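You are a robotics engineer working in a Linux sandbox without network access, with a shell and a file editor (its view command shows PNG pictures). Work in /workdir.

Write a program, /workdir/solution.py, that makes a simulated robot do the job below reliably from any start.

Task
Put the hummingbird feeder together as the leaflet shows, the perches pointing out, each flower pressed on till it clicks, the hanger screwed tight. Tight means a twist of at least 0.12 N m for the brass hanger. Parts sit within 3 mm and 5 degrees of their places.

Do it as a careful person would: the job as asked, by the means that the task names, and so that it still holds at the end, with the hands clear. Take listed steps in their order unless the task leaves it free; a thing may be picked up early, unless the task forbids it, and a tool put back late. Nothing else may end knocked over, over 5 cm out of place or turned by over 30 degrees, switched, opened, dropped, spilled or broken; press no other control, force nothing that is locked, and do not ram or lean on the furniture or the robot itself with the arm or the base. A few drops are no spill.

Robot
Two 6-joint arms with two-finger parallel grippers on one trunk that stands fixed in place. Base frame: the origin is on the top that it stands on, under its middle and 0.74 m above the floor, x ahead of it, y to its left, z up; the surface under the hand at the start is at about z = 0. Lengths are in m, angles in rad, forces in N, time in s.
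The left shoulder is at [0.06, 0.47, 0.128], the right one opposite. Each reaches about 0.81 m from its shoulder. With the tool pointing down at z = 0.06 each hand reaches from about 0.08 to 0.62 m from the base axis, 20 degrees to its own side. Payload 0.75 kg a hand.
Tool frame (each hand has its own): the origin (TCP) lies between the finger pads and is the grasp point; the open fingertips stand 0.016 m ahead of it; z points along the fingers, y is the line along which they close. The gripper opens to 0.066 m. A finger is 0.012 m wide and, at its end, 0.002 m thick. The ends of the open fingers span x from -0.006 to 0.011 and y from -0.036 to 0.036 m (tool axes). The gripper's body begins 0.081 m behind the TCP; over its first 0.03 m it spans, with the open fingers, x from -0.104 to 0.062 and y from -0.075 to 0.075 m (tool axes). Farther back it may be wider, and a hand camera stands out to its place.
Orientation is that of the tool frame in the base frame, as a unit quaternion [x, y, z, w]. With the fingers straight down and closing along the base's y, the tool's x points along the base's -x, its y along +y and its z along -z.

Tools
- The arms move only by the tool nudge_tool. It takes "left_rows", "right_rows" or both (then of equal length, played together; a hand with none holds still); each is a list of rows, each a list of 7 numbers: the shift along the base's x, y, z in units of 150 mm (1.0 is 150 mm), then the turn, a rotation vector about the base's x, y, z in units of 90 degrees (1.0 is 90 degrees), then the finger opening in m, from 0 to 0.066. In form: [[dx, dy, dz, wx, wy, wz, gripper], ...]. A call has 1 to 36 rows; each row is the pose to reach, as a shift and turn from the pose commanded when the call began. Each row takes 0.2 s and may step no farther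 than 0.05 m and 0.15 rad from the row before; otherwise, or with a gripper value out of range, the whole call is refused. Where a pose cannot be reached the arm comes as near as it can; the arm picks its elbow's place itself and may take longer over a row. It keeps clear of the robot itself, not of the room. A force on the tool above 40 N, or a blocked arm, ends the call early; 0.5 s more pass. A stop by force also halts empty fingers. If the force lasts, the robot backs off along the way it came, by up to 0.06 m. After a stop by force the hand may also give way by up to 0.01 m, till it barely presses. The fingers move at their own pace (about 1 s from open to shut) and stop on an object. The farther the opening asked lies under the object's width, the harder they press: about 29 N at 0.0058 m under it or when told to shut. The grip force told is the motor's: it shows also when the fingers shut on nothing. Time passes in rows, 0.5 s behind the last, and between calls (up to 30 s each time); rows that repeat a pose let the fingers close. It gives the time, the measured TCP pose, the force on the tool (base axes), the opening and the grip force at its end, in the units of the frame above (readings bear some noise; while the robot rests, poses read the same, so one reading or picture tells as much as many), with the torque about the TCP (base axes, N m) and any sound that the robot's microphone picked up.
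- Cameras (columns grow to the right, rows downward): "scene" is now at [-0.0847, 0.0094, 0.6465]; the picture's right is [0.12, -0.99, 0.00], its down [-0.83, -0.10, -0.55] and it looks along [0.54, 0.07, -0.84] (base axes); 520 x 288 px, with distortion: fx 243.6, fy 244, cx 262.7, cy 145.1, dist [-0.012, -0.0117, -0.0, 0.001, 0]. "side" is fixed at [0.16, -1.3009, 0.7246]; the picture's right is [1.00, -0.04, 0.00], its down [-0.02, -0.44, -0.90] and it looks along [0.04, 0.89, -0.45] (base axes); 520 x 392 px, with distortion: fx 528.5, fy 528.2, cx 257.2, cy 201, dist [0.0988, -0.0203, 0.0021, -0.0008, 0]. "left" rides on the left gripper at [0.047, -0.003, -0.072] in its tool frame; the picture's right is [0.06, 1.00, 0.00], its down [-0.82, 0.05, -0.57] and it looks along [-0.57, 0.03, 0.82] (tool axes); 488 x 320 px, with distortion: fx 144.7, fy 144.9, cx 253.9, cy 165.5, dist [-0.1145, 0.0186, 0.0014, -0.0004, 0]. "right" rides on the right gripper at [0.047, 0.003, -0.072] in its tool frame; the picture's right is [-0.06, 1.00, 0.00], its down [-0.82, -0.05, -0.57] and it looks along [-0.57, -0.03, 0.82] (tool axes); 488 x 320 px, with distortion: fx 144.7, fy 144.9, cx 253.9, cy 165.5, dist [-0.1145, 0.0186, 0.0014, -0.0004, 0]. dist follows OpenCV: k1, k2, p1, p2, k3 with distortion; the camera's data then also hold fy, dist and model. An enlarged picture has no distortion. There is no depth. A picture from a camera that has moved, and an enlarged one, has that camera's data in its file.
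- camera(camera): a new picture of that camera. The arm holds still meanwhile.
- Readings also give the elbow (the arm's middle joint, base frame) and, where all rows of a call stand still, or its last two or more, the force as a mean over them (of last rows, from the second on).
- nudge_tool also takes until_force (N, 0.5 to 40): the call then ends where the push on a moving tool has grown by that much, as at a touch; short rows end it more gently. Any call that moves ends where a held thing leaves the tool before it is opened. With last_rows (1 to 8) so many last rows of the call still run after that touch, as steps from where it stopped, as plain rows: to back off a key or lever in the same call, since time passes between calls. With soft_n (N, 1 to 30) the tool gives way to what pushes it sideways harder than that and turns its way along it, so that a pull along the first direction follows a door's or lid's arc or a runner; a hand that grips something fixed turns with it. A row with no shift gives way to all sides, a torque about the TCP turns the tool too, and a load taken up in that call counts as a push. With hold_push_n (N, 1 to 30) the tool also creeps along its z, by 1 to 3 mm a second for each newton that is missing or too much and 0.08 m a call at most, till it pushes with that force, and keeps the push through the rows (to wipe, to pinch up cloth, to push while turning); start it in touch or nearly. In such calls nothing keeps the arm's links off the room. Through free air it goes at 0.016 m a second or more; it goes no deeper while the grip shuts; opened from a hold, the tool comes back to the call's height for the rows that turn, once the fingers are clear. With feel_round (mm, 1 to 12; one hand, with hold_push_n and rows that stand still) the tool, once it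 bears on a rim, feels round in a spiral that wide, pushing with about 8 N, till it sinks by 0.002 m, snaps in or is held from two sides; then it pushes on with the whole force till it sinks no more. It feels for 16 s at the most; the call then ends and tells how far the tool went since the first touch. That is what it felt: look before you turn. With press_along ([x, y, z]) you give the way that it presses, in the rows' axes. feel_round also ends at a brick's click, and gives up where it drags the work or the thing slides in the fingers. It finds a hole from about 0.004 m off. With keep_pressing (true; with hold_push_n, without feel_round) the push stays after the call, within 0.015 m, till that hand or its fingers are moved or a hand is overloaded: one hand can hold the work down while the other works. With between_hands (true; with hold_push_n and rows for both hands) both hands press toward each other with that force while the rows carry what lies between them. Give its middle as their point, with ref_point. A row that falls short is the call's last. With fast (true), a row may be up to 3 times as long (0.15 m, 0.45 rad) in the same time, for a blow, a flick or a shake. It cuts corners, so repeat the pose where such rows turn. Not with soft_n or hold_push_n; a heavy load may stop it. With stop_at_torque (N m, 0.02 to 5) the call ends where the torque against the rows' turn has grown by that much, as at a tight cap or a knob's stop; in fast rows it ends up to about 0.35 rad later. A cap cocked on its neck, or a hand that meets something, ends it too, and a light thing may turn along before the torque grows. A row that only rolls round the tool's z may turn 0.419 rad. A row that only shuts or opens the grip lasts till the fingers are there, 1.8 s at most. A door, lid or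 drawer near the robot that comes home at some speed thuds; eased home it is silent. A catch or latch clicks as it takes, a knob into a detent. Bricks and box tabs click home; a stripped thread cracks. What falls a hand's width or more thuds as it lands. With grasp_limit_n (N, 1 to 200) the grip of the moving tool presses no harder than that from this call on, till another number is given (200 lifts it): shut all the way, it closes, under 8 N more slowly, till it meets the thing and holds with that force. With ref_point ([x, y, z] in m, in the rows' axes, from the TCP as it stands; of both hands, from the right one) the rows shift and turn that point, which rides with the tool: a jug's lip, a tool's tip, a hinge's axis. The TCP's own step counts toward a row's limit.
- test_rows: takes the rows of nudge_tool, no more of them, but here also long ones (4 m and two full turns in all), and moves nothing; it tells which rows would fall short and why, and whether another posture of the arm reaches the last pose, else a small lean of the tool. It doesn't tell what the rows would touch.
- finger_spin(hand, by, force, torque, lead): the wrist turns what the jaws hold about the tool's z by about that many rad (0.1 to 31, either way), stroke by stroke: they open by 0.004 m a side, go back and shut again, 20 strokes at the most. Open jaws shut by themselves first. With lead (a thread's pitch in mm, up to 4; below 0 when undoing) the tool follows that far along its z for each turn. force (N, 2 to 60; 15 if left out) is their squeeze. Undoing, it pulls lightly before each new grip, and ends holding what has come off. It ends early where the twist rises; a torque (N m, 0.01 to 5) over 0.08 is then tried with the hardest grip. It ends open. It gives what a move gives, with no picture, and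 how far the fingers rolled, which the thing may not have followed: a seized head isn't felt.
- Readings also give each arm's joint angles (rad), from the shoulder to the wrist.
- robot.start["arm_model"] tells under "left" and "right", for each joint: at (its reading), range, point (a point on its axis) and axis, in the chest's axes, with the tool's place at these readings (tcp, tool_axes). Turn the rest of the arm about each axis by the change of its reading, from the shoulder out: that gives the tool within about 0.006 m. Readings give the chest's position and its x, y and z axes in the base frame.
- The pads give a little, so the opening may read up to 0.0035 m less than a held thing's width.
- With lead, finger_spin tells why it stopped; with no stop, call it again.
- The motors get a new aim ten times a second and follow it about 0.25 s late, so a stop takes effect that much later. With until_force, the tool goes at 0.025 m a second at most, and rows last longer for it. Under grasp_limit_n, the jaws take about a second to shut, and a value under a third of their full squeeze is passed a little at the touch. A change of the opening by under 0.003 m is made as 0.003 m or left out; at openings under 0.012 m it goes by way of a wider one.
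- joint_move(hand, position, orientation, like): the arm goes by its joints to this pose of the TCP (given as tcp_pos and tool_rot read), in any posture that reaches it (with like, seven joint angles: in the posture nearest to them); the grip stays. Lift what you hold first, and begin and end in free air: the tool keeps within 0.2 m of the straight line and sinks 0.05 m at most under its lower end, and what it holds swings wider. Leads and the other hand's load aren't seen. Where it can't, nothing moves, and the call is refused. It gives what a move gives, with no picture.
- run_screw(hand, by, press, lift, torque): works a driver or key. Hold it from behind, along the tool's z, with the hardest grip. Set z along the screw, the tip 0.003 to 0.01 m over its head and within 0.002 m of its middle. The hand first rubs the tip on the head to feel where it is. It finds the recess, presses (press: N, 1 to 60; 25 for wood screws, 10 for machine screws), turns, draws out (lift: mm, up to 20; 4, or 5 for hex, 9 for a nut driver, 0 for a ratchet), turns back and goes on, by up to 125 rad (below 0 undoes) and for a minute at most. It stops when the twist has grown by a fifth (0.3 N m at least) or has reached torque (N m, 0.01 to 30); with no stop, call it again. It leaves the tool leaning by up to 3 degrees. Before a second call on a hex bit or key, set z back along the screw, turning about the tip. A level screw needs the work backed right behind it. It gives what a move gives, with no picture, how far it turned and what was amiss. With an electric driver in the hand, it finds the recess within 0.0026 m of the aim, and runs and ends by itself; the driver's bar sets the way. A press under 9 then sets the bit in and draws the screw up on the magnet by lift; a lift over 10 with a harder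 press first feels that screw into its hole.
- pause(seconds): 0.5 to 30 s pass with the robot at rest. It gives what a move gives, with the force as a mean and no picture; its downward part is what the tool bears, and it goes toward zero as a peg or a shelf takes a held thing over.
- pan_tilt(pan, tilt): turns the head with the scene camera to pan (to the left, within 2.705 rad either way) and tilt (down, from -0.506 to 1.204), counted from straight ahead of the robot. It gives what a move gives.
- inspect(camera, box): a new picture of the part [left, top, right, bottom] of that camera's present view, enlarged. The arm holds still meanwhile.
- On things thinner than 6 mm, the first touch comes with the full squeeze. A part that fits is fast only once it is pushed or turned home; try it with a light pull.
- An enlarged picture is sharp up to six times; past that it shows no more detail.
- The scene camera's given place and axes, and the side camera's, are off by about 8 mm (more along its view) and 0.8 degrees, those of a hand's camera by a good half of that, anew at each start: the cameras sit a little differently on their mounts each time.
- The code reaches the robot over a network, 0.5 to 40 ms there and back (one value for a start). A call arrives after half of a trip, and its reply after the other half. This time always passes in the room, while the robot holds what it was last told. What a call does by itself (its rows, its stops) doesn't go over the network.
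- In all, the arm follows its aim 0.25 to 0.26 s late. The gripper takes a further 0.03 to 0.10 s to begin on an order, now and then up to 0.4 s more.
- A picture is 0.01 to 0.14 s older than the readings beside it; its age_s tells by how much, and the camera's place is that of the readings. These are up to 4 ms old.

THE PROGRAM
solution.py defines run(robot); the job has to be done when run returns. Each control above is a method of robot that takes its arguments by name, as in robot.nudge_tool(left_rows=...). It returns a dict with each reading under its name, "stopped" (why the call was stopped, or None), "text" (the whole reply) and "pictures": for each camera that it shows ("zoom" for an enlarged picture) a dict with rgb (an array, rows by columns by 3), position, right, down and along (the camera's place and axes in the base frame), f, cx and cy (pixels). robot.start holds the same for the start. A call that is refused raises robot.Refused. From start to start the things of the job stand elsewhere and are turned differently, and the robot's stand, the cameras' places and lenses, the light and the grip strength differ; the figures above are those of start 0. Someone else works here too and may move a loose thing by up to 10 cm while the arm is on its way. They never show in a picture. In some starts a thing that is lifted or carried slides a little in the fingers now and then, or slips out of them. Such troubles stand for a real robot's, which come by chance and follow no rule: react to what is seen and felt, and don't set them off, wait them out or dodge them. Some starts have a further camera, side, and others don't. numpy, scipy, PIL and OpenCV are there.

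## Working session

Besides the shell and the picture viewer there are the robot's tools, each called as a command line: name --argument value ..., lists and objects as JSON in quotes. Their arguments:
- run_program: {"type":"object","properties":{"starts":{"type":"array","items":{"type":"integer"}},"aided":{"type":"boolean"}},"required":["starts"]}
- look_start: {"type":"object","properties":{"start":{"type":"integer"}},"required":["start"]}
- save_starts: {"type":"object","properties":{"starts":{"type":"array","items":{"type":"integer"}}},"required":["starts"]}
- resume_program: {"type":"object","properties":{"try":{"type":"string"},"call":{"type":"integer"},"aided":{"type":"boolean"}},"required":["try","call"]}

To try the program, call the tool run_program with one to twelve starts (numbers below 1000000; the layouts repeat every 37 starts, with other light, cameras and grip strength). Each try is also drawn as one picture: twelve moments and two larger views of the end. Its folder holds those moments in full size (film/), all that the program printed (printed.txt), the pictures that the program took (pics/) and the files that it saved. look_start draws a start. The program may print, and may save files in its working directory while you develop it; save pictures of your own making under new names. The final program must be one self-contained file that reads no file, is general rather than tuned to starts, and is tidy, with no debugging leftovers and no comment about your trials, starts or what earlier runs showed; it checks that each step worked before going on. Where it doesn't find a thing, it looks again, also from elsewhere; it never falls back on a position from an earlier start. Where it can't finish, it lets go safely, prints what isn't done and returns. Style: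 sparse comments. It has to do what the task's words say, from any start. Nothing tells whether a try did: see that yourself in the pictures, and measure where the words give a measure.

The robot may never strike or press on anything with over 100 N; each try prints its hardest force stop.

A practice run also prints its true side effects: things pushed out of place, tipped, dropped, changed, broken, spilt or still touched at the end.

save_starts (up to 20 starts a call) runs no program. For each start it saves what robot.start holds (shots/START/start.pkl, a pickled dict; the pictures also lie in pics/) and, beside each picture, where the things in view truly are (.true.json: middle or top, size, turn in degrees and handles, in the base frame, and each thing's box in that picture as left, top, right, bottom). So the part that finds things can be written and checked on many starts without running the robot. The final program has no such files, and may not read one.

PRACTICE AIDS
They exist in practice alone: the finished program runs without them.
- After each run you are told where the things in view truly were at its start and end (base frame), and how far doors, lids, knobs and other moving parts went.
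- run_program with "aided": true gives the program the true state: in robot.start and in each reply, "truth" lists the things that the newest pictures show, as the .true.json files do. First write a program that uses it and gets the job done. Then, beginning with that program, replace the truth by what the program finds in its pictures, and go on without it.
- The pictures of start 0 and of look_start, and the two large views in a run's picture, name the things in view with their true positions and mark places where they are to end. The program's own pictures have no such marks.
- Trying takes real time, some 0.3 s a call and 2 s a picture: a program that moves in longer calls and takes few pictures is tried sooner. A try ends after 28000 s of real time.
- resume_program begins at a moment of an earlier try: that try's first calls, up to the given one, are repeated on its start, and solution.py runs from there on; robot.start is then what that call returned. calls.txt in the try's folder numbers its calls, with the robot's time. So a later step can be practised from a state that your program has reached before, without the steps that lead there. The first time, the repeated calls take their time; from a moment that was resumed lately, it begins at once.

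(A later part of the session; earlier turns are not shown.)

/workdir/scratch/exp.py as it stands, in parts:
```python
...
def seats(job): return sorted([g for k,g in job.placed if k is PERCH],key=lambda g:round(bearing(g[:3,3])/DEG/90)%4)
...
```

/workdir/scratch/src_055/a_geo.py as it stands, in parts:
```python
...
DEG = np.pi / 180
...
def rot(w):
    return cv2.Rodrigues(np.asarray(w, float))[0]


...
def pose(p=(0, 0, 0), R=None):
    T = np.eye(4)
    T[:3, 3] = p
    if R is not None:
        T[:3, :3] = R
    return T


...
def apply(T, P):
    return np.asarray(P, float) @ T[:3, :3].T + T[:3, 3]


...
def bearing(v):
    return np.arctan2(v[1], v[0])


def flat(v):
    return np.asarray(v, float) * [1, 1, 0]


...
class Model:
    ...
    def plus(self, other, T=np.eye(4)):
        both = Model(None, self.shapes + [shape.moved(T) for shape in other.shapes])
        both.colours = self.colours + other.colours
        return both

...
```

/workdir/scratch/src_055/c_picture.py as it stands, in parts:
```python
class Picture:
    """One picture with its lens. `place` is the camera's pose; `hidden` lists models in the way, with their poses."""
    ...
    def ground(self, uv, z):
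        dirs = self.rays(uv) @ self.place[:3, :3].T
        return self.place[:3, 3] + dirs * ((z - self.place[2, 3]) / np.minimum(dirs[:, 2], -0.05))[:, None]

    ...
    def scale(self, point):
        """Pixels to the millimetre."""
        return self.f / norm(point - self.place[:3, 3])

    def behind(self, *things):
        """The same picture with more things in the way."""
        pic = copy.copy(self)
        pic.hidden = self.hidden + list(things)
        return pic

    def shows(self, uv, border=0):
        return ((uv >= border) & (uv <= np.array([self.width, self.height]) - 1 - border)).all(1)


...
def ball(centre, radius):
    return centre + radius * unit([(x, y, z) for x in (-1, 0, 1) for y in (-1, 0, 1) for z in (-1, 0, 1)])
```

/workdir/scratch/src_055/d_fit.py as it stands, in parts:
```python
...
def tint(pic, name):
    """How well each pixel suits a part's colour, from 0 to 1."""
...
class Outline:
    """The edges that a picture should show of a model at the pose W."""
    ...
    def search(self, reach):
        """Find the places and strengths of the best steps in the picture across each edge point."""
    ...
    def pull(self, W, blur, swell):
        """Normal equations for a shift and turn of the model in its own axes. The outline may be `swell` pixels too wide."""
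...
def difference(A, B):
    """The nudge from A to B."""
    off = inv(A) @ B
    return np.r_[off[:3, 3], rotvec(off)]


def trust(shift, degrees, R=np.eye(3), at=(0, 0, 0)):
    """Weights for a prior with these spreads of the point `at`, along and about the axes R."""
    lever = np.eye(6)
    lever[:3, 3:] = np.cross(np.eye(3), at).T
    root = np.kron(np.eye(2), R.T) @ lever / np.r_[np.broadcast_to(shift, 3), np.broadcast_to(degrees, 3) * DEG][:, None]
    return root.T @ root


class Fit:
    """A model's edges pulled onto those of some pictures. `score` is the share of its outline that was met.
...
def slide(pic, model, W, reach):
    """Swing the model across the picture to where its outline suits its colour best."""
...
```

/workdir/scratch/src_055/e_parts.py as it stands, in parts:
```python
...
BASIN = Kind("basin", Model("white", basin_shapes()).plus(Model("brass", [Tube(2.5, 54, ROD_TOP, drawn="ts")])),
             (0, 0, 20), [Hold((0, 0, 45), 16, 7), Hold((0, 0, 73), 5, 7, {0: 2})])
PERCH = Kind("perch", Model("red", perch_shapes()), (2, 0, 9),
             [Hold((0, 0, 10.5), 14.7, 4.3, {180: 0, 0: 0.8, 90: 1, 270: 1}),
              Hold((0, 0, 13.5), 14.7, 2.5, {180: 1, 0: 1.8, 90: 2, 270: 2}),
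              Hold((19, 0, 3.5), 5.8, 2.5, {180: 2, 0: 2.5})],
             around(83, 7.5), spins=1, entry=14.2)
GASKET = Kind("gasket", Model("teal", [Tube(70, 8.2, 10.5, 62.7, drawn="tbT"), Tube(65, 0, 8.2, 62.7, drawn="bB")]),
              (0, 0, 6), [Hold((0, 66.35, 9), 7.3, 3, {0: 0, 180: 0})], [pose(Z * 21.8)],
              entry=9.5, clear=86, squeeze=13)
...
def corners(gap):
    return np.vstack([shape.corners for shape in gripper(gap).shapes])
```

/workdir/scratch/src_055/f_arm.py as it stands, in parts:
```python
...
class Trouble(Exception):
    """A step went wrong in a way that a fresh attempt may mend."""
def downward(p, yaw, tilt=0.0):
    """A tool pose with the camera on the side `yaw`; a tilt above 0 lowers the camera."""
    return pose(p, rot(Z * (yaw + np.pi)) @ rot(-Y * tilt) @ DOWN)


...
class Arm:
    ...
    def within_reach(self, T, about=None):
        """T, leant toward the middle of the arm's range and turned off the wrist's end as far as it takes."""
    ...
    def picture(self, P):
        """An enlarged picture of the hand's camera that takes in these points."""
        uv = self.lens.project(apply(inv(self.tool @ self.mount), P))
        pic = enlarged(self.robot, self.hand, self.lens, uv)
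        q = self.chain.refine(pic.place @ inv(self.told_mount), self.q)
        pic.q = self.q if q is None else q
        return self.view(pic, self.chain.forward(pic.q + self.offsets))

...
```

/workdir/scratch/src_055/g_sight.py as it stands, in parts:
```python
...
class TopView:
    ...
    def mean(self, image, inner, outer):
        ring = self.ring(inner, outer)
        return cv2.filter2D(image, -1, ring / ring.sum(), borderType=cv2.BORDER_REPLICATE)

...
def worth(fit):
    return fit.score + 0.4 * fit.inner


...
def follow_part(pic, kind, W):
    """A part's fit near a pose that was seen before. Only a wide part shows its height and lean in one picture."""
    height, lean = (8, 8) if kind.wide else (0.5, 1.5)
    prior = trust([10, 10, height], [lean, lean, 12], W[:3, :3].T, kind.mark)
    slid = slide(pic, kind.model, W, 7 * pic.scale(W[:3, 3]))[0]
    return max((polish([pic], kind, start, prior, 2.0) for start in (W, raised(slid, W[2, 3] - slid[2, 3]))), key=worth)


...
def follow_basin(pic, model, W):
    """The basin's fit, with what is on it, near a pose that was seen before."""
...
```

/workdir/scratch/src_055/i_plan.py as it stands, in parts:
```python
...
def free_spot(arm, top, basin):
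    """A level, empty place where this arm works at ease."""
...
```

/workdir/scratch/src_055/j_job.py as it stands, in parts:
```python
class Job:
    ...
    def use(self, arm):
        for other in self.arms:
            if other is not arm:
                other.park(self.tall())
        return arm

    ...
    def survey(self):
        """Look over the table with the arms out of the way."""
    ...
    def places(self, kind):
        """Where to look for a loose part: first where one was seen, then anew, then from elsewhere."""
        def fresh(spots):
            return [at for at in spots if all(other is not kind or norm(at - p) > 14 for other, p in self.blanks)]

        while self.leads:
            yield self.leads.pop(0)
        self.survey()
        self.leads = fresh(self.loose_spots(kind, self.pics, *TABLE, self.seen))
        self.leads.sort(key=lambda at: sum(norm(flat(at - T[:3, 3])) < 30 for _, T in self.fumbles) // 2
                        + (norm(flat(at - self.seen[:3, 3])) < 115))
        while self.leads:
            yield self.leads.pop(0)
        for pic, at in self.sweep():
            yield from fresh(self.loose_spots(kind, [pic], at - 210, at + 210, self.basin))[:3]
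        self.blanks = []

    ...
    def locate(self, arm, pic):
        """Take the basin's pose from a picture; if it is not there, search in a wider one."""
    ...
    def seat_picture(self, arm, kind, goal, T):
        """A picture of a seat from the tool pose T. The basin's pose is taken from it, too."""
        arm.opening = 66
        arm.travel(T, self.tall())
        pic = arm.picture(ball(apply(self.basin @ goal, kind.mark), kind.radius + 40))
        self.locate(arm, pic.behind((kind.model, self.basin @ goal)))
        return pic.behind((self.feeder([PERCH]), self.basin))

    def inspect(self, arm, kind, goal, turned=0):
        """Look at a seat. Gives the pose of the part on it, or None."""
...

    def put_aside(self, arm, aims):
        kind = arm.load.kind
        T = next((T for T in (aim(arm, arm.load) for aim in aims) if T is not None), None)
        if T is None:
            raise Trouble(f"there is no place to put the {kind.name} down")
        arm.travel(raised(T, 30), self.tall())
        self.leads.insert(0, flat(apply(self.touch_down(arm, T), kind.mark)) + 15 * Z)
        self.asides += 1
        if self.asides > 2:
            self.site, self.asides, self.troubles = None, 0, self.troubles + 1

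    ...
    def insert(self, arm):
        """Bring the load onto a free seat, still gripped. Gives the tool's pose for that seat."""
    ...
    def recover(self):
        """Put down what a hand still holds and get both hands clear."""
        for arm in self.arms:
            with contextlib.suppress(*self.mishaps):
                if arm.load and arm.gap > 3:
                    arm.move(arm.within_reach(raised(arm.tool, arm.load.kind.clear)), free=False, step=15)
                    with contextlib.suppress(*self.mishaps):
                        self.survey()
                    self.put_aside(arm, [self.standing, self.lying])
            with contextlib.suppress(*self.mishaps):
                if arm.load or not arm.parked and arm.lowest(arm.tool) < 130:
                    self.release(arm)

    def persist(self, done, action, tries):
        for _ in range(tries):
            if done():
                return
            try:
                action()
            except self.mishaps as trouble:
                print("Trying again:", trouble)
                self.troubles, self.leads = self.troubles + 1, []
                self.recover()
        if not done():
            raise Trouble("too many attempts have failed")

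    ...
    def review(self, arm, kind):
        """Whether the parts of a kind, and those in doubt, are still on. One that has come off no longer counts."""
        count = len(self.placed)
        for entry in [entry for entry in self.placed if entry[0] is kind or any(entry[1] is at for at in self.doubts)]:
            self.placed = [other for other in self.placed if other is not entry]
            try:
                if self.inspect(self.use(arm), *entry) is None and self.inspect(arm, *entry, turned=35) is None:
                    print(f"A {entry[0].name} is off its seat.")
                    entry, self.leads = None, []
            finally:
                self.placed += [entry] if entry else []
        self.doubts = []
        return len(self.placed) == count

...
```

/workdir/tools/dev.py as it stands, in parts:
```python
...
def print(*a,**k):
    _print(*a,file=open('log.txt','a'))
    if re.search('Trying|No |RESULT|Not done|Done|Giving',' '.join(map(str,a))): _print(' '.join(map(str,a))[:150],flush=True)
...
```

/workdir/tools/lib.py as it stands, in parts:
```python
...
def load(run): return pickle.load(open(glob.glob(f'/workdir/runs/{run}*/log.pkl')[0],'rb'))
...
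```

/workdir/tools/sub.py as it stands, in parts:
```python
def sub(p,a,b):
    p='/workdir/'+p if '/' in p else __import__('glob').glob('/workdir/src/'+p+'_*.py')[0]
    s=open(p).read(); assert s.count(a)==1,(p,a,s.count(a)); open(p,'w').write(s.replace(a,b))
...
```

View /workdir/scratch/b.png

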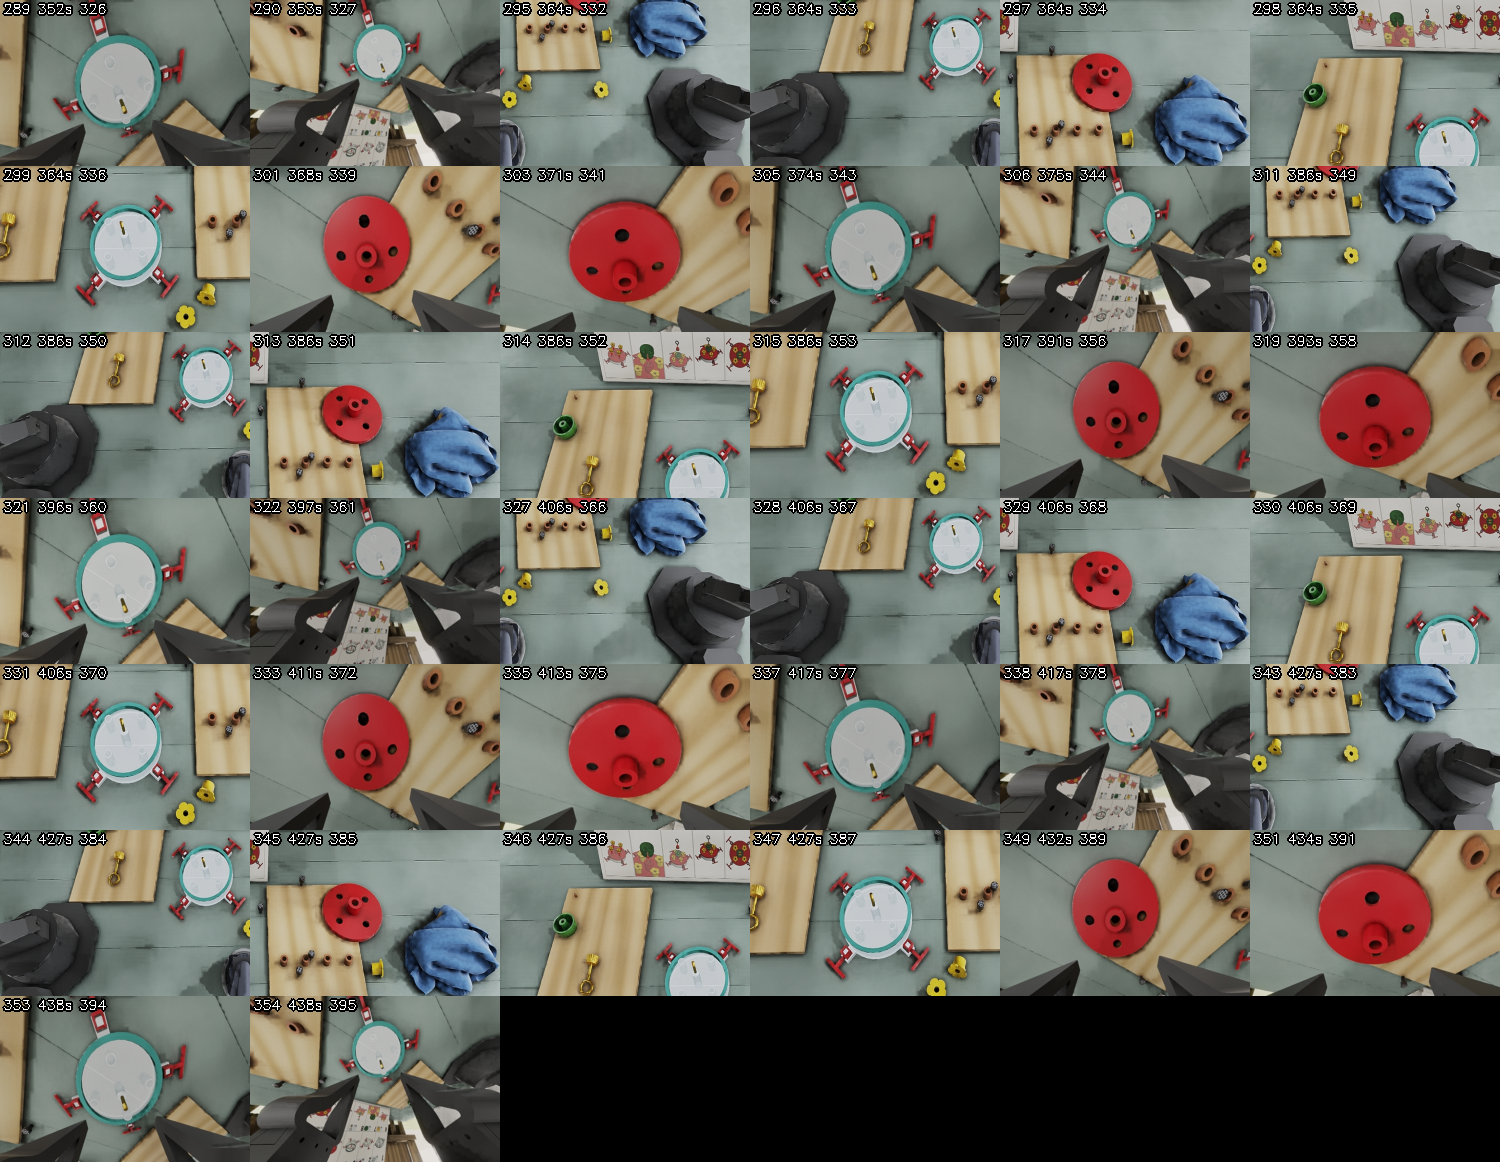

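```bash
cd /workdir; cat src/c_picture.py | sed -n 1,130p; sed -n 1,140p src/d_fit.py; cat runs/056_start149/pics/326_zoom.json; grep -n "def facing" -A24 src/f_arm.py; grep -n "def picture" -A14 src/f_arm.py; grep -n "def view" -A10 src/f_arm.py
```

```text
class Picture:
    """One picture with its lens. `place` is the camera's pose; `hidden` lists models in the way, with their poses."""

    def __init__(self, data):
        self.rgb = np.asarray(data["rgb"])
        self.height, self.width = self.rgb.shape[:2]
        self.f = float(data["f"])
        self.K = np.array([[self.f, 0, data["cx"]], [0, data.get("fy", self.f), data["cy"]], [0, 0, 1]], float)
        self.dist = np.array(data.get("dist", np.zeros(5)), float)
        self.place = pose(np.array(data["position"]) * 1000, frame(data["along"], data["right"]))
        self.smooth = cv2.GaussianBlur(self.rgb.astype(np.float32), (0, 0), 0.7)
        self.tints, self.hidden = {}, []

    def project(self, P):
        P = np.atleast_2d(P)
        z = np.maximum(P[:, 2], 0.35 * np.hypot(P[:, 0], P[:, 1]) + 1e-6)
        x, y = P[:, 0] / z, P[:, 1] / z
        if self.dist.any():
            k1, k2, p1, p2, k3 = self.dist
            r = x * x + y * y
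            x, y = x * k + 2 * p1 * x * y + p2 * (r + 2 * x * x), y * k + 2 * p2 * x * y + p1 * (r + 2 * y * y)
        return np.column_stack([x * self.K[0, 0] + self.K[0, 2], y * self.K[1, 1] + self.K[1, 2]])

    def rays(self, uv):
        uv = np.asarray(uv, float).reshape(-1, 1, 2)
        xy = cv2.undistortPointsIter(uv, self.K, self.dist, None, None, (cv2.TERM_CRITERIA_COUNT, 30, 0))[:, 0]
        return unit(np.column_stack([xy, np.ones(len(xy))]))

    def pixels(self, P):
        return self.project(apply(inv(self.place), P))

    def ground(self, uv, z):
        dirs = self.rays(uv) @ self.place[:3, :3].T
        return self.place[:3, 3] + dirs * ((z - self.place[2, 3]) / np.minimum(dirs[:, 2], -0.05))[:, None]

    def depth(self, P, things, grow):
        """How far the lines of sight to these points run before they meet one of the things."""
        far = np.full(len(P), np.inf)
        for model, T in things:
            eye, Q = apply(inv(T), self.place[:3, 3]), apply(inv(T), P)
            far = np.minimum(far, first_hit(model.shapes, eye, unit(Q - eye), grow))
        return far

    def clear(self, P):
        """Which of these points nothing hides."""
        return self.depth(P, self.hidden, 0.6) > norm(P - self.place[:3, 3])

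    def scale(self, point):
        """Pixels to the millimetre."""
        return self.f / norm(point - self.place[:3, 3])

    def behind(self, *things):
        """The same picture with more things in the way."""
        pic = copy.copy(self)
        pic.hidden = self.hidden + list(things)
        return pic

    def shows(self, uv, border=0):
        return ((uv >= border) & (uv <= np.array([self.width, self.height]) - 1 - border)).all(1)


def sample(image, uv):
    uv = np.asarray(uv, np.float32)
    return cv2.remap(image, uv[..., 0], uv[..., 1], cv2.INTER_LINEAR, borderMode=cv2.BORDER_REPLICATE)


def enlarged(robot, camera, lens, uv):
    size = np.array([lens.width, lens.height])
    low, high = np.clip(uv.min(0), 0, size), np.clip(uv.max(0), 0, size)
    half = size / 2 * np.clip(((high - low) / size).max(), 1 / 6, 1)
    middle = np.clip((low + high) / 2, half, size - half)
    reply = robot.inspect(camera=camera, box=[int(round(v)) for v in (*(middle - half), *(middle + half))])
    return Picture(reply["pictures"]["zoom"])


def ball(centre, radius):
    return centre + radius * unit([(x, y, z) for x in (-1, 0, 1) for y in (-1, 0, 1) for z in (-1, 0, 1)])
def ramp(v, lo, hi):
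    return np.clip((v - lo) / (hi - lo), 0, 1)


def tint(pic, name):
    """How well each pixel suits a part's colour, from 0 to 1."""
    if name not in pic.tints:
        h, s, v = np.moveaxis(cv2.cvtColor(pic.smooth / 255, cv2.COLOR_RGB2HSV), 2, 0)

        def hue(mid, full, none):
            return ramp(np.abs(wrap(h - mid, 360)), none, full)

        if name == "red":
            out = hue(-8, 15, 23) * ramp(s, 0.15, 0.35) * ramp(v, 0.05, 0.12)
        elif name == "yellow":
            out = hue(52, 12, 20) * ramp(s, 0.42, 0.62) * ramp(v, 0.1, 0.25)
        elif name == "brass":
            out = hue(45, 14, 24) * ramp(s, 0.48, 0.68) * ramp(v, 0.08, 0.2)
        elif name == "gilt":
            out = hue(45, 16, 30) * (ramp(s, 0.35, 0.7) / 2 + ramp(pic.smooth[..., 1] - pic.smooth[..., 2], 20, 130) * 1.3)
        elif name == "green":
            out = hue(112, 30, 45) * ramp(s, 0.25, 0.42)
        elif name == "teal":
            out = hue(174, 14, 26) * ramp(s, 0.25, 0.45) * ramp(v, 0.1, 0.25)
        elif name == "blue":
            out = hue(212, 14, 22) * ramp(s, 0.28, 0.42)
        elif name == "brown":
            out = hue(19, 5, 9) * ramp(s, 0.3, 0.42)
        elif name == "wood":
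            out = hue(38, 16, 26) * ramp(s, 0.14, 0.22)
        elif name == "dark":
            out = ramp(v, 0.5, 0.2) * ramp(s * v, 0.16, 0.08)
        elif name == "dim":
            r, g, b = np.moveaxis(pic.smooth + 25, 2, 0)
            out = 1.2 * (1 - v) + 5 * np.minimum((np.minimum(r, b) * 3 + np.maximum(r, b)) / (4 * g), 1.05)
        elif name == "slate":
            r, g, b = np.moveaxis(pic.smooth + 25, 2, 0)
            out = ramp((r + b) / (2 * g), 0.96, 0.99) * ramp(np.abs(r - b) / g, 0.26, 0.14) * ramp(g, 200, 160)
        else:
            out = ramp(pic.smooth.min(2) / 255, 0.3, 1.0) * 2.5
        pic.tints[name] = out.astype(np.float32)
    return pic.tints[name]


class Outline:
    """The edges that a picture should show of a model at the pose W."""

    def __init__(self, pic, model, W, spacing=4.0):
        self.pic, T = pic, inv(pic.place) @ W
        eye = inv(T)[:3, 3]
        pixel = norm(eye) / pic.f
        P, D, side, owner = model.edges(eye, spacing * pixel, 1.5 * pixel)
        Q, D = apply(T, P), D @ T[:3, :3].T
        uv = pic.project(Q)
        keep = pic.shows(uv, 3) & (Q[:, 2] > 15) & pic.clear(apply(W, P))
        self.share = (keep & (side != 0)).sum() / max(1, (side != 0).sum())
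        P, Q, D, uv, side = P[keep], Q[keep], D[keep], uv[keep], side[keep]
        self.P, self.uv, self.outer, self.colours = P, uv, side != 0, np.array(model.colours)[owner[keep]]
        self.tangent = unit(pic.project(Q + 0.05 * D) - uv)
        away = pic.project(Q + 0.05 * unit(np.cross(D, Q)) * np.where(side < 0, -1, 1)[:, None]) - uv
        self.normal = self.tangent[:, ::-1] * [1, -1]
        self.normal *= np.sign((self.normal * away).sum(1))[:, None]

    def search(self, reach):
        """Find the places and strengths of the best steps in the picture across each edge point."""
        s = np.arange(-reach - 3, reach + 4)
        grid = self.uv[:, None] + s[None, :, None] * self.normal[:, None]
        line = sum(sample(self.pic.smooth, grid + k * self.tangent[:, None]) for k in (-1.3, 0, 1.3)) / 3
        step = norm(line[:, 2:] - line[:, :-2])
        a, b, c = step[:, 1:-3], step[:, 2:-2], step[:, 3:-1]
        strength = np.where((b >= a) & (b > c), b * b / (b * b + 14.0 ** 2), 0)
        place = s[3:-3] + 0.5 * (a - c) / np.minimum(a - 2 * b + c, -1e-6) * (strength > 0)
        own = np.zeros(grid.shape[:2])
        for colour in set(self.colours):
            own[self.colours == colour] = sample(tint(self.pic, colour), grid[self.colours == colour])
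        drop = ramp(own[:, 1:-5] - own[:, 5:-1], -0.02, 0.2)
        strength = strength * np.where(self.outer[:, None], 0.08 + drop, 0.6)
        best = np.argsort(-strength, 1)[:, :6]
        self.steps, self.strength = np.take_along_axis(place, best, 1), np.take_along_axis(strength, best, 1)

    def pull(self, W, blur, swell):
        """Normal equations for a shift and turn of the model in its own axes. The outline may be `swell` pixels too wide."""
        T = inv(self.pic.place) @ W
        Q = apply(T, self.P)
        uv = self.pic.project(Q)
        G = np.column_stack([((self.pic.project(Q + 0.01 * a) - uv) * self.normal).sum(1) for a in T[:3, :3].T]) * 100
        spread = uv - uv.mean(0)
        J = np.column_stack([G, np.cross(self.P, G), (spread * self.normal).sum(1) / norm(spread).mean()])
        off = self.steps - ((uv - self.uv) * self.normal).sum(1)[:, None]
        self.met = np.minimum(1, (self.strength * np.exp(-0.5 * (off / 1.2) ** 2)).max(1) / 0.5)
        share = self.strength * np.exp(-0.5 * (off / blur) ** 2)
        total = share.sum(1) + 1e-9
        weight = total / (total + 0.15) * np.minimum(1, total + 0.3) * min(1, 80 / len(total)) / (0.5 * blur) ** 2
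        H, g = J.T @ (J * weight[:, None]), J.T @ (weight * (share * off).sum(1) / total)
        tie = H[:6, 6] / (H[6, 6] + swell ** -2)
        return H[:6, :6] - np.outer(tie, H[6, :6]), g[:6] - tie * g[6]


def nudged(T, d):
    """T shifted and turned by d, in its own axes."""
    return T @ pose(d[:3], rot(d[3:]))


def difference(A, B):
    """The nudge from A to B."""
    off = inv(A) @ B
    return np.r_[off[:3, 3], rotvec(off)]


def trust(shift, degrees, R=np.eye(3), at=(0, 0, 0)):
    """Weights for a prior with these spreads of the point `at`, along and about the axes R."""
    lever = np.eye(6)
    lever[:3, 3:] = np.cross(np.eye(3), at).T
    root = np.kron(np.eye(2), R.T) @ lever / np.r_[np.broadcast_to(shift, 3), np.broadcast_to(degrees, 3) * DEG][:, None]
    return root.T @ root


class Fit:
    """A model's edges pulled onto those of some pictures. `score` is the share of its outline that was met.

    The prior holds the weights of six deviations from `expected`, the first guess if there is none.
    The cameras of all pictures but the first may be a little off their places."""

    def __init__(self, pics, model, W, reach, prior, expected=None, swell=0.01):
        expected = W if expected is None else expected
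        self.pics, self.model = pics, model
        self.W, self.score, self.inner, self.share = W, 0.0, 0.0, 0.0
        drift = np.zeros(3 + 3 * len(pics))
        moves = np.tile(np.eye(6, len(drift)), (len(pics), 1, 1))
        for k in range(1, len(pics)):
            moves[k, :3, 3 + 3 * k:6 + 3 * k] = np.eye(3)
        damping = np.diag(np.r_[[0.02] * 3, [30] * 3, np.full(len(drift) - 6, 1.5)])
        for span, blurs in ((reach, np.geomspace(reach / 2, 2, 6)), (5, (2, 1.5, 1.2, 1, 1)), (3, (1, 0.8, 0.8))):
            lines = [(Outline(pic, model, nudged(W, S @ drift)), S) for pic, S in zip(pics, moves)]
            lines = [(line, S) for line, S in lines if line.outer.sum() >= 8]
            if not lines:
                return
            for line, _ in lines:
                line.search(int(span))
            for blur in blurs:
{"position": [0.1878, 0.0517, 0.2077], "right": [-0.5587, 0.822, 0.1097], "down": [0.65, 0.352, 0.6735], "along": [0.5151, 0.4476, -0.731], "f": 198.7, "cx": 226.9, "cy": 266.1, "age_s": 0.118}292:    def facing(self, point, distance, yaw, tilt=0.0, lean=15 * DEG):
293-        """The tool pose from which the camera sees a point `lean` off the fingers' direction."""
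294-        T = downward((0, 0, 0), yaw, tilt)
295-        seen = self.mount[:3, 3] + distance * np.array([-np.sin(lean), 0, np.cos(lean)])
296-        return self.within_reach(pose(point - apply(T, seen)) @ T, point)
284:    def picture(self, P):
285-        """An enlarged picture of the hand's camera that takes in these points."""
286-        uv = self.lens.project(apply(inv(self.tool @ self.mount), P))
287-        pic = enlarged(self.robot, self.hand, self.lens, uv)
288-        q = self.chain.refine(pic.place @ inv(self.told_mount), self.q)
289-        pic.q = self.q if q is None else q
290-        return self.view(pic, self.chain.forward(pic.q + self.offsets))
291-
292-    def facing(self, point, distance, yaw, tilt=0.0, lean=15 * DEG):
293-        """The tool pose from which the camera sees a point `lean` off the fingers' direction."""
294-        T = downward((0, 0, 0), yaw, tilt)
295-        seen = self.mount[:3, 3] + distance * np.array([-np.sin(lean), 0, np.cos(lean)])
296-        return self.within_reach(pose(point - apply(T, seen)) @ T, point)
279:    def view(self, pic, T):
280-        """The picture as taken from the tool pose T."""
281-        pic.tool, pic.place, pic.hidden = T, T @ self.mount, [(fingers(round(self.gap)), T)]
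282-        return pic
283-
284-    def picture(self, P):
285-        """An enlarged picture of the hand's camera that takes in these points."""
286-        uv = self.lens.project(apply(inv(self.tool @ self.mount), P))
287-        pic = enlarged(self.robot, self.hand, self.lens, uv)
288-        q = self.chain.refine(pic.place @ inv(self.told_mount), self.q)
289-        pic.q = self.q if q is None else q
```

```bash
cd /workdir; cat > scratch/t40.py <<'E'
exec(open('/workdir/tools/lib.py').read())
import json
from PIL import Image
def P(run,n):
    d=json.load(open(f'/workdir/runs/{run}/pics/{n}_zoom.json')); d['rgb']=np.array(Image.open(f'/workdir/runs/{run}/pics/{n}_zoom.png').convert('RGB')); return Picture(d)
model=BASIN.model
for s in PERCH.seats: model=model.plus(PERCH.model,s)
full=model.plus(GASKET.model,GASKET.seats[0])
ims=[]
for n in (326,327,343,360):
    pic=P('056_start149',n)
    t=tint(pic,'teal'); ys,xs=np.nonzero(t>0.8); at=pic.ground([[np.median(xs),np.median(ys)]],27)[0]
    best=None
    for a in range(0,90,6):
        W=slide(pic,full,pose(flat(at),rot(Z*a*DEG)),20*pic.scale(at))[0]
        for _ in range(2): f=Fit([pic],full,W,14,trust([20,20,20],[5,5,8])); W=f.W
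        if best is None or worth(f)>worth(best): best=f
    W=best.W
    p2=pic.behind((GASKET.model,W@GASKET.seats[0]))
    f=follow_basin(p2,model,W); g=follow_basin(pic,full,W); h=follow_basin(pic,model,W)
    o=Outline(p2,model,f.W)
    print(n,W[:3,3],'full %.2f/%.2f'%(g.score,g.inner),'as run %.2f/%.2f share %.2f'%(f.score,f.inner,f.share),'unhidden %.2f'%h.score,{c:int(((o.colours==c)&o.outer).sum()) for c in set(o.colours)})
    o.search(3); o.pull(f.W,0.8,0.01); print({c:round(float(o.met[(o.colours==c)&o.outer].mean()),2) for c in set(o.colours)})
    im=pic.rgb.copy()
    for uv,m,out in zip(o.uv,o.met,o.outer):
        if out: cv2.circle(im,tuple(int(v) for v in uv),1,(0,255,0) if m>0.5 else (255,0,255),-1)
    ims.append(cv2.resize(im,None,fx=1.5,fy=1.5))
Image.fromarray(np.vstack([np.hstack(ims[:2]),np.hstack(ims[2:])])).save('/workdir/scratch/b.png')
E
time python3 scratch/t40.py; sed -n 140,175p src/d_fit.py; grep -h -B1 "follow gasket" runs/055*/log.txt | grep feeder | cut -c1-120
```

```text
326 [223.1  101.41   6.92] full 0.45/0.42 as run 0.66/0.40 share 0.57 unhidden 0.43 {np.str_('red'): 152, np.str_('brass'): 0, np.str_('white'): 20}
{np.str_('red'): 0.66, np.str_('brass'): nan, np.str_('white'): 0.62}
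327 [226.72 106.27   1.97] full 0.88/0.73 as run 0.80/0.61 share 0.56 unhidden 0.59 {np.str_('red'): 111, np.str_('brass'): 0, np.str_('white'): 11}
{np.str_('red'): 0.78, np.str_('brass'): nan, np.str_('white'): 1.0}
343 [225.03 105.37   4.3 ] full 0.81/0.70 as run 0.73/0.62 share 0.60 unhidden 0.44 {np.str_('red'): 158, np.str_('brass'): 0, np.str_('white'): 24}
{np.str_('red'): 0.71, np.str_('brass'): nan, np.str_('white'): 0.88}
360 [221.8  104.17   4.18] full 0.90/0.75 as run 0.79/0.63 share 0.65 unhidden 0.44 {np.str_('red'): 143, np.str_('brass'): 0, np.str_('white'): 39}
{np.str_('red'): 0.86, np.str_('brass'): nan, np.str_('white'): 0.48}
            for blur in blurs:
                A = damping + moves[0].T @ prior @ moves[0]
                b = moves[0].T @ prior @ difference(W, expected) - damping @ drift
                for line, S in lines:
                    H, g = line.pull(nudged(W, S @ drift), blur, swell)
                    A, b = A + S.T @ H @ S, b + S.T @ g
                step = np.linalg.solve(A, b)
                W, drift[6:] = nudged(W, step[:6]), drift[6:] + step[6:]
        lines = [line for line, _ in lines]
        self.W, self.weights, self.share = W, H, max(line.share for line in lines)
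        self.score = np.mean([line.met[line.outer].mean() for line in lines])
        self.inner = np.mean([line.met[~line.outer].sum() / max(8, (~line.outer).sum()) for line in lines])


def slide(pic, model, W, reach):
    """Swing the model across the picture to where its outline suits its colour best."""
    line = Outline(pic, model, W, spacing=6.0)
    if line.outer.sum() < 8:
        return W, 0.0
    stride = max(1.5, reach / 14)
    s = np.arange(-14, 15) * stride
    shifts, score = np.stack(np.meshgrid(s, s), -1).reshape(-1, 1, 2), 0
    for colour in set(line.colours[line.outer]):
        own = cv2.GaussianBlur(tint(pic, colour), (0, 0), stride * 0.7)
        mine = line.outer & (line.colours == colour)
        uv, out = line.uv[mine] + shifts, 1.5 * stride * line.normal[mine]
        score += np.clip(sample(own, uv - out) - sample(own, uv + out), -0.2, 0.6).sum(1) / 0.6 / line.outer.sum()
    best = np.argmax(score * (1 - 0.1 * (norm(shifts[:, 0]) / reach) ** 2))
    a, b = pic.rays(line.uv.mean(0) + [(0, 0), shifts[best, 0]]) @ pic.place[:3, :3].T
    eye, middle = pic.place[:3, 3], apply(W, line.P.mean(0))
    return pose((align(a, b) - np.eye(3)) @ (middle - eye)) @ W, score[best]
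[ 288   353]   feeder #73 score 0.92/0.55 share 0.57 [ 0.6  0.6 -1.1 -0.1  0.3 -0.1]
[ 301   368]   feeder #79 score 0.82/0.62 share 0.74 [ 5.  -0.2  0.3  0.  -0.2  0.5]
[ 263   326]   feeder #64 score 0.87/0.68 share 0.75 [-1.7  0.8  0.   0.2  0.1 -0.2]
[ 276   342]   feeder #70 score 0.80/0.55 share 0.68 [ 2.5  7.   0.   0.1 -0.1  0.9]
[ 293   362]   feeder #77 score 0.92/0.67 share 0.64 [-0.2 -0.3 -0.5 -0.1  0.1 -0.1]
[ 278   344]   feeder #66 score 0.87/0.60 share 0.62 [ 1.2  1.8 -0.6  0.3  0.2  0.3]
[ 291   360]   feeder #72 score 0.80/0.53 share 0.82 [-0.  -7.5 -0.2 -0.3  0.1 -1.2]
[ 258   320]   feeder #64 score 0.91/0.73 share 0.70 [-1.3  1.1  0.3 -0.1  0.3 -0.3]
[ 271   336]   feeder #70 score 0.82/0.59 share 0.79 [ 9.8  1.8  0.2 -0.  -0.2  0.1]
[ 288   357]   feeder #77 score 0.93/0.76 share 0.65 [-1.   1.1 -0.2  0.1  0.1 -0. ]
[ 276   327]   feeder #64 score 0.84/0.65 share 0.73 [-0.9  2.6  0.  -0.1  0.1  0. ]
[ 314   372]   feeder #74 score 0.77/0.72 share 0.82 [ 3.4 -0.2  1.4 -0.2 -0.   0.9]
[ 285   363]   feeder #73 score 0.91/0.57 share 0.67 [-0.4  1.8 -1.  -0.1  0.1  0.6]
[ 298   378]   feeder #79 score 0.81/0.55 share 0.71 [ 3.5 -0.5  0.8 -0.2  0.1 -0.5]
/workdir/scratch/t40.py:23: RuntimeWarning: Mean of empty slice.
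  o.search(3); o.pull(f.W,0.8,0.01); print({c:round(float(o.met[(o.colours==c)&o.outer].mean()),2) for c in set(o.colours)})
numpy/_core/_methods.py:144: RuntimeWarning: invalid value encountered in scalar divide
  ret = ret.dtype.type(ret / rcount)

real	0m14.203s
user	0m14.202s
sys	0m0.144s
```

View /workdir/scratch/b.png

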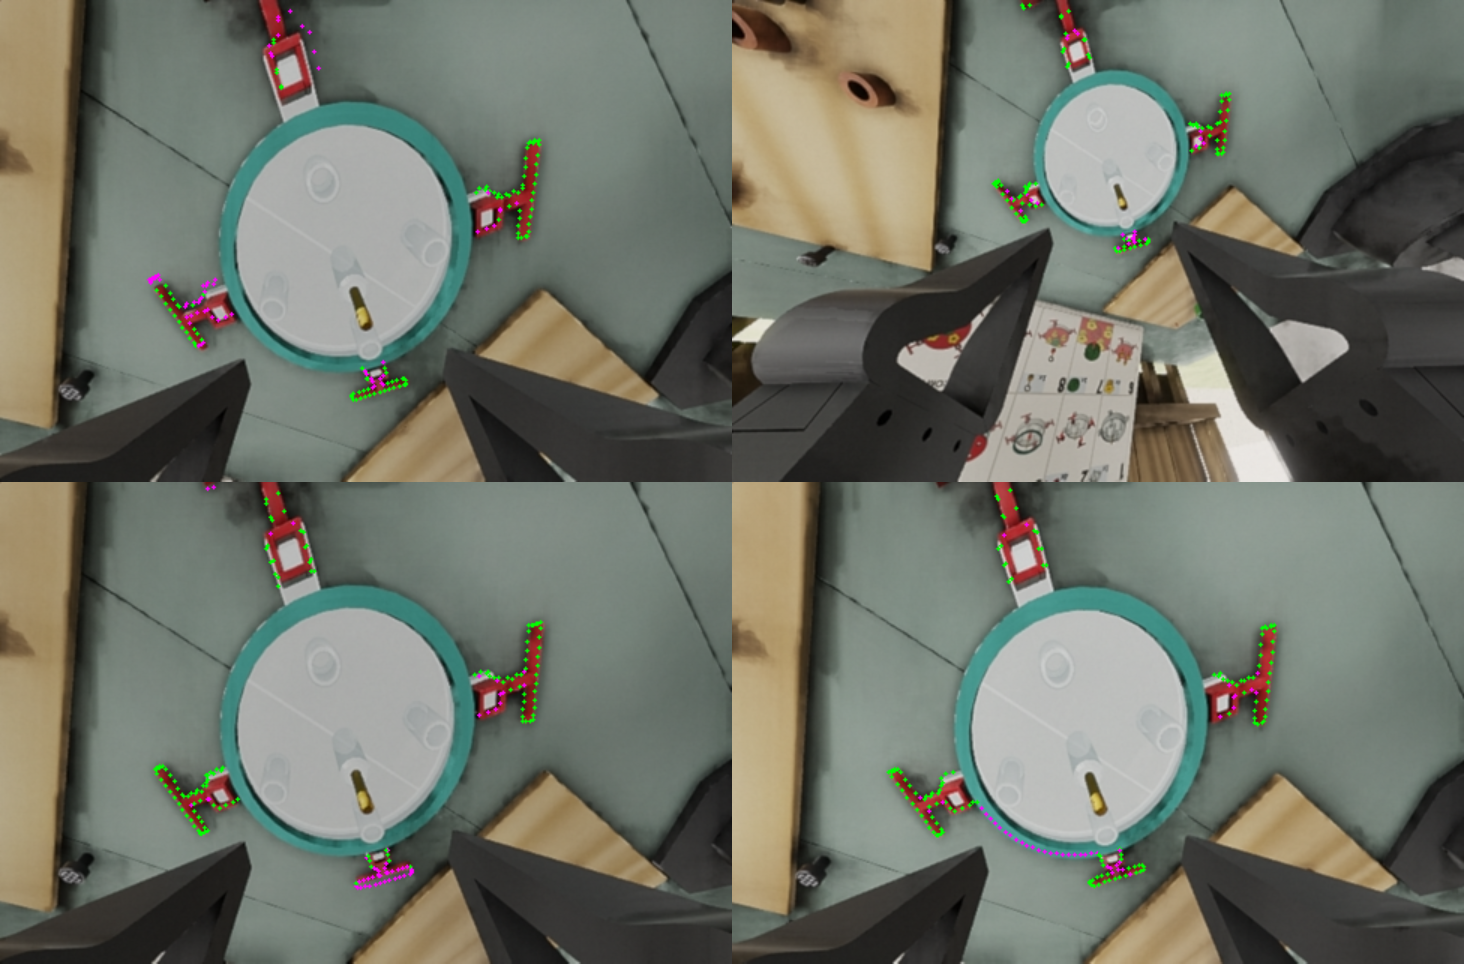

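```bash
cd /workdir; grep -n "def within_reach" -A16 src/f_arm.py; grep -n "def travel" -A42 src/f_arm.py; grep -n "def corners" -A4 src/*.py; cat tools/sub.py
python3 - <<'E'
import sys; sys.path.insert(0,'/workdir/tools')
from sub import sub
sub('j','''        pic = arm.picture(ball(apply(self.basin @ goal, kind.mark), kind.radius + 40))
        self.locate(arm, pic.behind((kind.model, self.basin @ goal)))
''','''        W = self.basin @ goal
        pic = arm.picture(ball(apply(W, kind.mark), kind.radius + 40))
        if kind is GASKET:
            # It hides most of the basin's outline, so it has to be masked just where it shows.
            fit = follow_part(pic, kind, W)
            W = fit.W if fit.score > 0.7 else W
        self.locate(arm, pic.behind((kind.model, W)))
''')
sub('j','''                if self.inspect(self.use(arm), *entry) is None and self.inspect(arm, *entry, turned=35) is None:
''','''                sides = ((0, 35, -35)[self.troubles % 3], 35)
                if all(self.inspect(self.use(arm), *entry, turned) is None for turned in sides):
''')
sub('j','''    def put_aside(self, arm, aims):
        kind = arm.load.kind
        T = next((T for T in (aim(arm, arm.load) for aim in aims) if T is not None), None)
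        if T is None:
            raise Trouble(f"there is no place to put the {kind.name} down")
''','''    def anyhow(self, arm, grasp):
        """The fingers point down at a free spot, as low as they and the part can go."""
        spot = free_spot(arm, self.top, self.basin)
        T = arm.within_reach(downward(spot + 30 * Z, bearing(arm.shoulder - spot)))
        P = np.vstack([apply(T @ grasp.H, grasp.kind.points), apply(T, corners(grasp.opening)) - Z])
        return pose(spot - flat(apply(T @ grasp.H, grasp.kind.mark)) - Z * P[:, 2].min()) @ T

    def put_aside(self, arm, aims):
        kind = arm.load.kind
        T = next(T for T in (aim(arm, arm.load) for aim in (*aims, self.anyhow)) if T is not None)
''')
sub('j','''                    with contextlib.suppress(*self.mishaps):
                        self.survey()
                    self.put_aside(arm, [self.standing, self.lying])
''','''                    self.survey()
            for aims in ([self.standing, self.lying], []):
                with contextlib.suppress(*self.mishaps):
                    if arm.load and arm.gap > 3:
                        self.put_aside(arm, aims)
''')
sub('j','''            if done():
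                return
            try:
''','''            if done() or self.searches > 5:
                break
            try:
''')
E
diff -r scratch/src_055 src
cat > scratch/t41.py <<'E'
exec(open('/workdir/scratch/t40.py').read().split('ims=[]')[0])
rng=np.random.default_rng(0)
for n in (343,360,377):
    pic=P('056_start149',n)
    t=tint(pic,'teal'); ys,xs=np.nonzero(t>0.8); at=pic.ground([[np.median(xs),np.median(ys)]],27)[0]
    best=None
    for a in range(0,90,6):
        W=slide(pic,full,pose(flat(at),rot(Z*a*DEG)),20*pic.scale(at))[0]
        for _ in range(2): f=Fit([pic],full,W,14,trust([20,20,20],[5,5,8])); W=f.W
        if best is None or worth(f)>worth(best): best=f
    for d in ((0,0,0),(6,0,0),(-6,0,0),(0,6,0),(0,-6,0),(8,8,-2),(-8,-8,2),(-9,9,0),(9,-9,0)):
        B=pose(d)@best.W; G=B@GASKET.seats[0]
        old=follow_basin(pic.behind((GASKET.model,G)),model,B)
        g=follow_part(pic,GASKET,G)
        new=follow_basin(pic.behind((GASKET.model,g.W if g.score>0.7 else G)),model,B)
        print(n,d,'old %.2f'%old.score,'gasket %.2f'%g.score,'new %.2f'%new.score,difference(best.W,new.W)[:3])
E
python3 scratch/t41.py
```

```text
159:    def within_reach(self, T, about=None):
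160-        """T, leant toward the middle of the arm's range and turned off the wrist's end as far as it takes."""
161-        about = T[:3, 3] if about is None else about
162-        axis = unit(np.cross(about - self.shoulder, Z)) * np.sign(norm(flat(about) - self.shoulder) - 330)
163-        for lean, spin in itertools.product(range(0, 60, 5), (0, 15, -15)):
164-            leant = swung(swung(T, Z * spin * DEG, about), axis * lean * DEG, about)
165-            if self.joints_for(leant) is not None:
166-                return leant
167-        return T
168-
169-    def miss(self, goal):
170-        return goal[:3, 3] - self.tool[:3, 3]
171-
172-    def settle(self, goal, within=0.5, tries=4):
173-        for _ in range(tries):
174-            if norm(self.miss(goal) * [1, 1, 0.5]) < within or norm(self.force) > 22:
175-                break
254:    def travel(self, goal, tall=NOTHING):
255-        """Up, across and down, by the lowest route that passes the points of the tall things."""
256-        fallback, least = None, min(8, *(self.clearance(T, self.opening) - 2 for T in (self.tool, goal)))
257-        for stops in self.routes(goal):
258-            try:
259-                legs = self.legs(stops + [goal], 40)
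260-            except Trouble:
261-                continue
262-            across = np.array(sum(legs[1:-1], legs[0][-1:]))
263-            poses = [self.chain.forward(q + self.offsets) for q in (*across, *(across[1:] + across[:-1]) / 2)]
264-            if all(self.chain.allows(q, passing=True) for q in across[1:-1]) and all(
265-                    self.lowest(T) > 44 and self.room(T, tall) > 11 and self.clearance(T, self.opening) > least
266-                    for T in poses):
267-                fallback = sum(legs, [])
268-                if not self.hindered(fallback):
269-                    break
270-        if fallback is None:
271-            raise Trouble(f"the {self.hand} arm finds no way to {goal[:3, 3].round()}")
272-        self.glide(fallback)
273-
274-    def park(self, tall=NOTHING):
275-        if not self.parked:
276-            self.travel(downward([270, 560 * np.sign(self.shoulder[1]), 200], np.pi), tall)
277-            self.parked = True
278-
279-    def view(self, pic, T):
280-        """The picture as taken from the tool pose T."""
281-        pic.tool, pic.place, pic.hidden = T, T @ self.mount, [(fingers(round(self.gap)), T)]
282-        return pic
283-
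284-    def picture(self, P):
285-        """An enlarged picture of the hand's camera that takes in these points."""
286-        uv = self.lens.project(apply(inv(self.tool @ self.mount), P))
287-        pic = enlarged(self.robot, self.hand, self.lens, uv)
288-        q = self.chain.refine(pic.place @ inv(self.told_mount), self.q)
289-        pic.q = self.q if q is None else q
290-        return self.view(pic, self.chain.forward(pic.q + self.offsets))
291-
292-    def facing(self, point, distance, yaw, tilt=0.0, lean=15 * DEG):
293-        """The tool pose from which the camera sees a point `lean` off the fingers' direction."""
294-        T = downward((0, 0, 0), yaw, tilt)
295-        seen = self.mount[:3, 3] + distance * np.array([-np.sin(lean), 0, np.cos(lean)])
296-        return self.within_reach(pose(point - apply(T, seen)) @ T, point)
src/e_parts.py:123:def corners(gap):
src/e_parts.py-124-    return np.vstack([shape.corners for shape in gripper(gap).shapes])
def sub(p,a,b):
    p='/workdir/'+p if '/' in p else __import__('glob').glob('/workdir/src/'+p+'_*.py')[0]
    s=open(p).read(); assert s.count(a)==1,(p,a,s.count(a)); open(p,'w').write(s.replace(a,b))
def swap(p,name,new,indent='    '):
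    import re,glob
    p=glob.glob('/workdir/src/'+p+'_*.py')[0]; s=open(p).read()
    if indent: m=re.search(r'    def %s\(self.*?(?=\n    def |\n    # |\n    @|\n\n\S|\Z)'%name,s,re.S)
    else: m=re.search(r'^def %s\(.*?(?=\n\n\S|\Z)'%name,s,re.S|re.M)
    assert m,name
    open(p,'w').write(s[:m.start()]+new.lstrip('\n')+s[m.end():])
diff -r scratch/src_055/j_job.py src/j_job.py
201,202c201,207
<         pic = arm.picture(ball(apply(self.basin @ goal, kind.mark), kind.radius + 40))
<         self.locate(arm, pic.behind((kind.model, self.basin @ goal)))
---
>         W = self.basin @ goal
>         pic = arm.picture(ball(apply(W, kind.mark), kind.radius + 40))
>         if kind is GASKET:
>             # It hides most of the basin's outline, so it has to be masked just where it shows.
>             fit = follow_part(pic, kind, W)
>             W = fit.W if fit.score > 0.7 else W
>         self.locate(arm, pic.behind((kind.model, W)))
333a339,345
>     def anyhow(self, arm, grasp):
>         """The fingers point down at a free spot, as low as they and the part can go."""
>         spot = free_spot(arm, self.top, self.basin)
>         T = arm.within_reach(downward(spot + 30 * Z, bearing(arm.shoulder - spot)))
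>         P = np.vstack([apply(T @ grasp.H, grasp.kind.points), apply(T, corners(grasp.opening)) - Z])
>         return pose(spot - flat(apply(T @ grasp.H, grasp.kind.mark)) - Z * P[:, 2].min()) @ T
> 
336,338c348
<         T = next((T for T in (aim(arm, arm.load) for aim in aims) if T is not None), None)
<         if T is None:
<             raise Trouble(f"there is no place to put the {kind.name} down")
---
>         T = next(T for T in (aim(arm, arm.load) for aim in (*aims, self.anyhow)) if T is not None)
589,591c599,603
<                     with contextlib.suppress(*self.mishaps):
<                         self.survey()
<                     self.put_aside(arm, [self.standing, self.lying])
---
>                     self.survey()
>             for aims in ([self.standing, self.lying], []):
>                 with contextlib.suppress(*self.mishaps):
>                     if arm.load and arm.gap > 3:
>                         self.put_aside(arm, aims)
598,599c610,611
<             if done():
<                 return
---
>             if done() or self.searches > 5:
>                 break
673c685,686
<                 if self.inspect(self.use(arm), *entry) is None and self.inspect(arm, *entry, turned=35) is None:
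---
>                 sides = ((0, 35, -35)[self.troubles % 3], 35)
>                 if all(self.inspect(self.use(arm), *entry, turned) is None for turned in sides):
343 (0, 0, 0) old 0.73 gasket 0.98 new 0.67 [ 2.94 -0.75 -2.83]
343 (6, 0, 0) old 0.65 gasket 0.98 new 0.68 [ 2.99 -0.72 -2.94]
343 (-6, 0, 0) old 0.48 gasket 0.98 new 0.47 [-1.16  2.04 -3.22]
343 (0, 6, 0) old 0.66 gasket 0.98 new 0.68 [ 2.99 -0.71 -2.98]
343 (0, -6, 0) old 0.63 gasket 0.98 new 0.48 [-1.51 -0.86 -3.  ]
343 (8, 8, -2) old 0.57 gasket 0.98 new 0.71 [ 2.95 -0.68 -3.13]
343 (-8, -8, 2) old 0.45 gasket 0.59 new 0.45 [ 2.23 -1.71  2.36]
343 (-9, 9, 0) old 0.43 gasket 0.98 new 0.47 [-1.35  1.09 -2.76]
343 (9, -9, 0) old 0.46 gasket 0.98 new 0.67 [ 2.98 -0.73 -2.9 ]
360 (0, 0, 0) old 0.79 gasket 0.98 new 0.76 [ 4.73 -2.91 -3.15]
360 (6, 0, 0) old 0.86 gasket 0.97 new 0.87 [ 5.5  -2.9  -3.29]
360 (-6, 0, 0) old 0.53 gasket 0.75 new 0.35 [-7.15 -1.64 -3.28]
360 (0, 6, 0) old 0.77 gasket 0.98 new 0.87 [ 5.48 -2.9  -3.29]
360 (0, -6, 0) old 0.56 gasket 0.98 new 0.58 [ 3.78 -1.42 -3.18]
360 (8, 8, -2) old 0.74 gasket 0.98 new 0.87 [ 5.52 -2.9  -3.32]
360 (-8, -8, 2) old 0.32 gasket 0.59 new 0.32 [-2.54  3.87  4.9 ]
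360 (-9, 9, 0) old 0.50 gasket 0.97 new 0.58 [ 3.79 -1.42 -3.19]
360 (9, -9, 0) old 0.65 gasket 0.97 new 0.81 [ 5.   -2.94 -3.05]
377 (0, 0, 0) old 0.85 gasket 0.98 new 0.84 [ 1.54 -0.34 -2.07]
377 (6, 0, 0) old 0.75 gasket 0.98 new 0.84 [ 1.55 -0.35 -2.06]
377 (-6, 0, 0) old 0.67 gasket 0.98 new 0.83 [ 1.11 -0.33 -2.08]
377 (0, 6, 0) old 0.75 gasket 0.98 new 0.85 [ 1.56 -0.34 -2.07]
377 (0, -6, 0) old 0.67 gasket 0.98 new 0.84 [ 1.55 -0.35 -2.03]
377 (8, 8, -2) old 0.66 gasket 0.98 new 0.84 [ 1.53 -0.35 -2.07]
377 (-8, -8, 2) old 0.43 gasket 0.59 new 0.43 [-6.15 -0.44 -1.37]
377 (-9, 9, 0) old 0.63 gasket 0.98 new 0.84 [ 1.54 -0.34 -2.08]
377 (9, -9, 0) old 0.64 gasket 0.98 new 0.84 [ 1.56 -0.34 -2.04]
```

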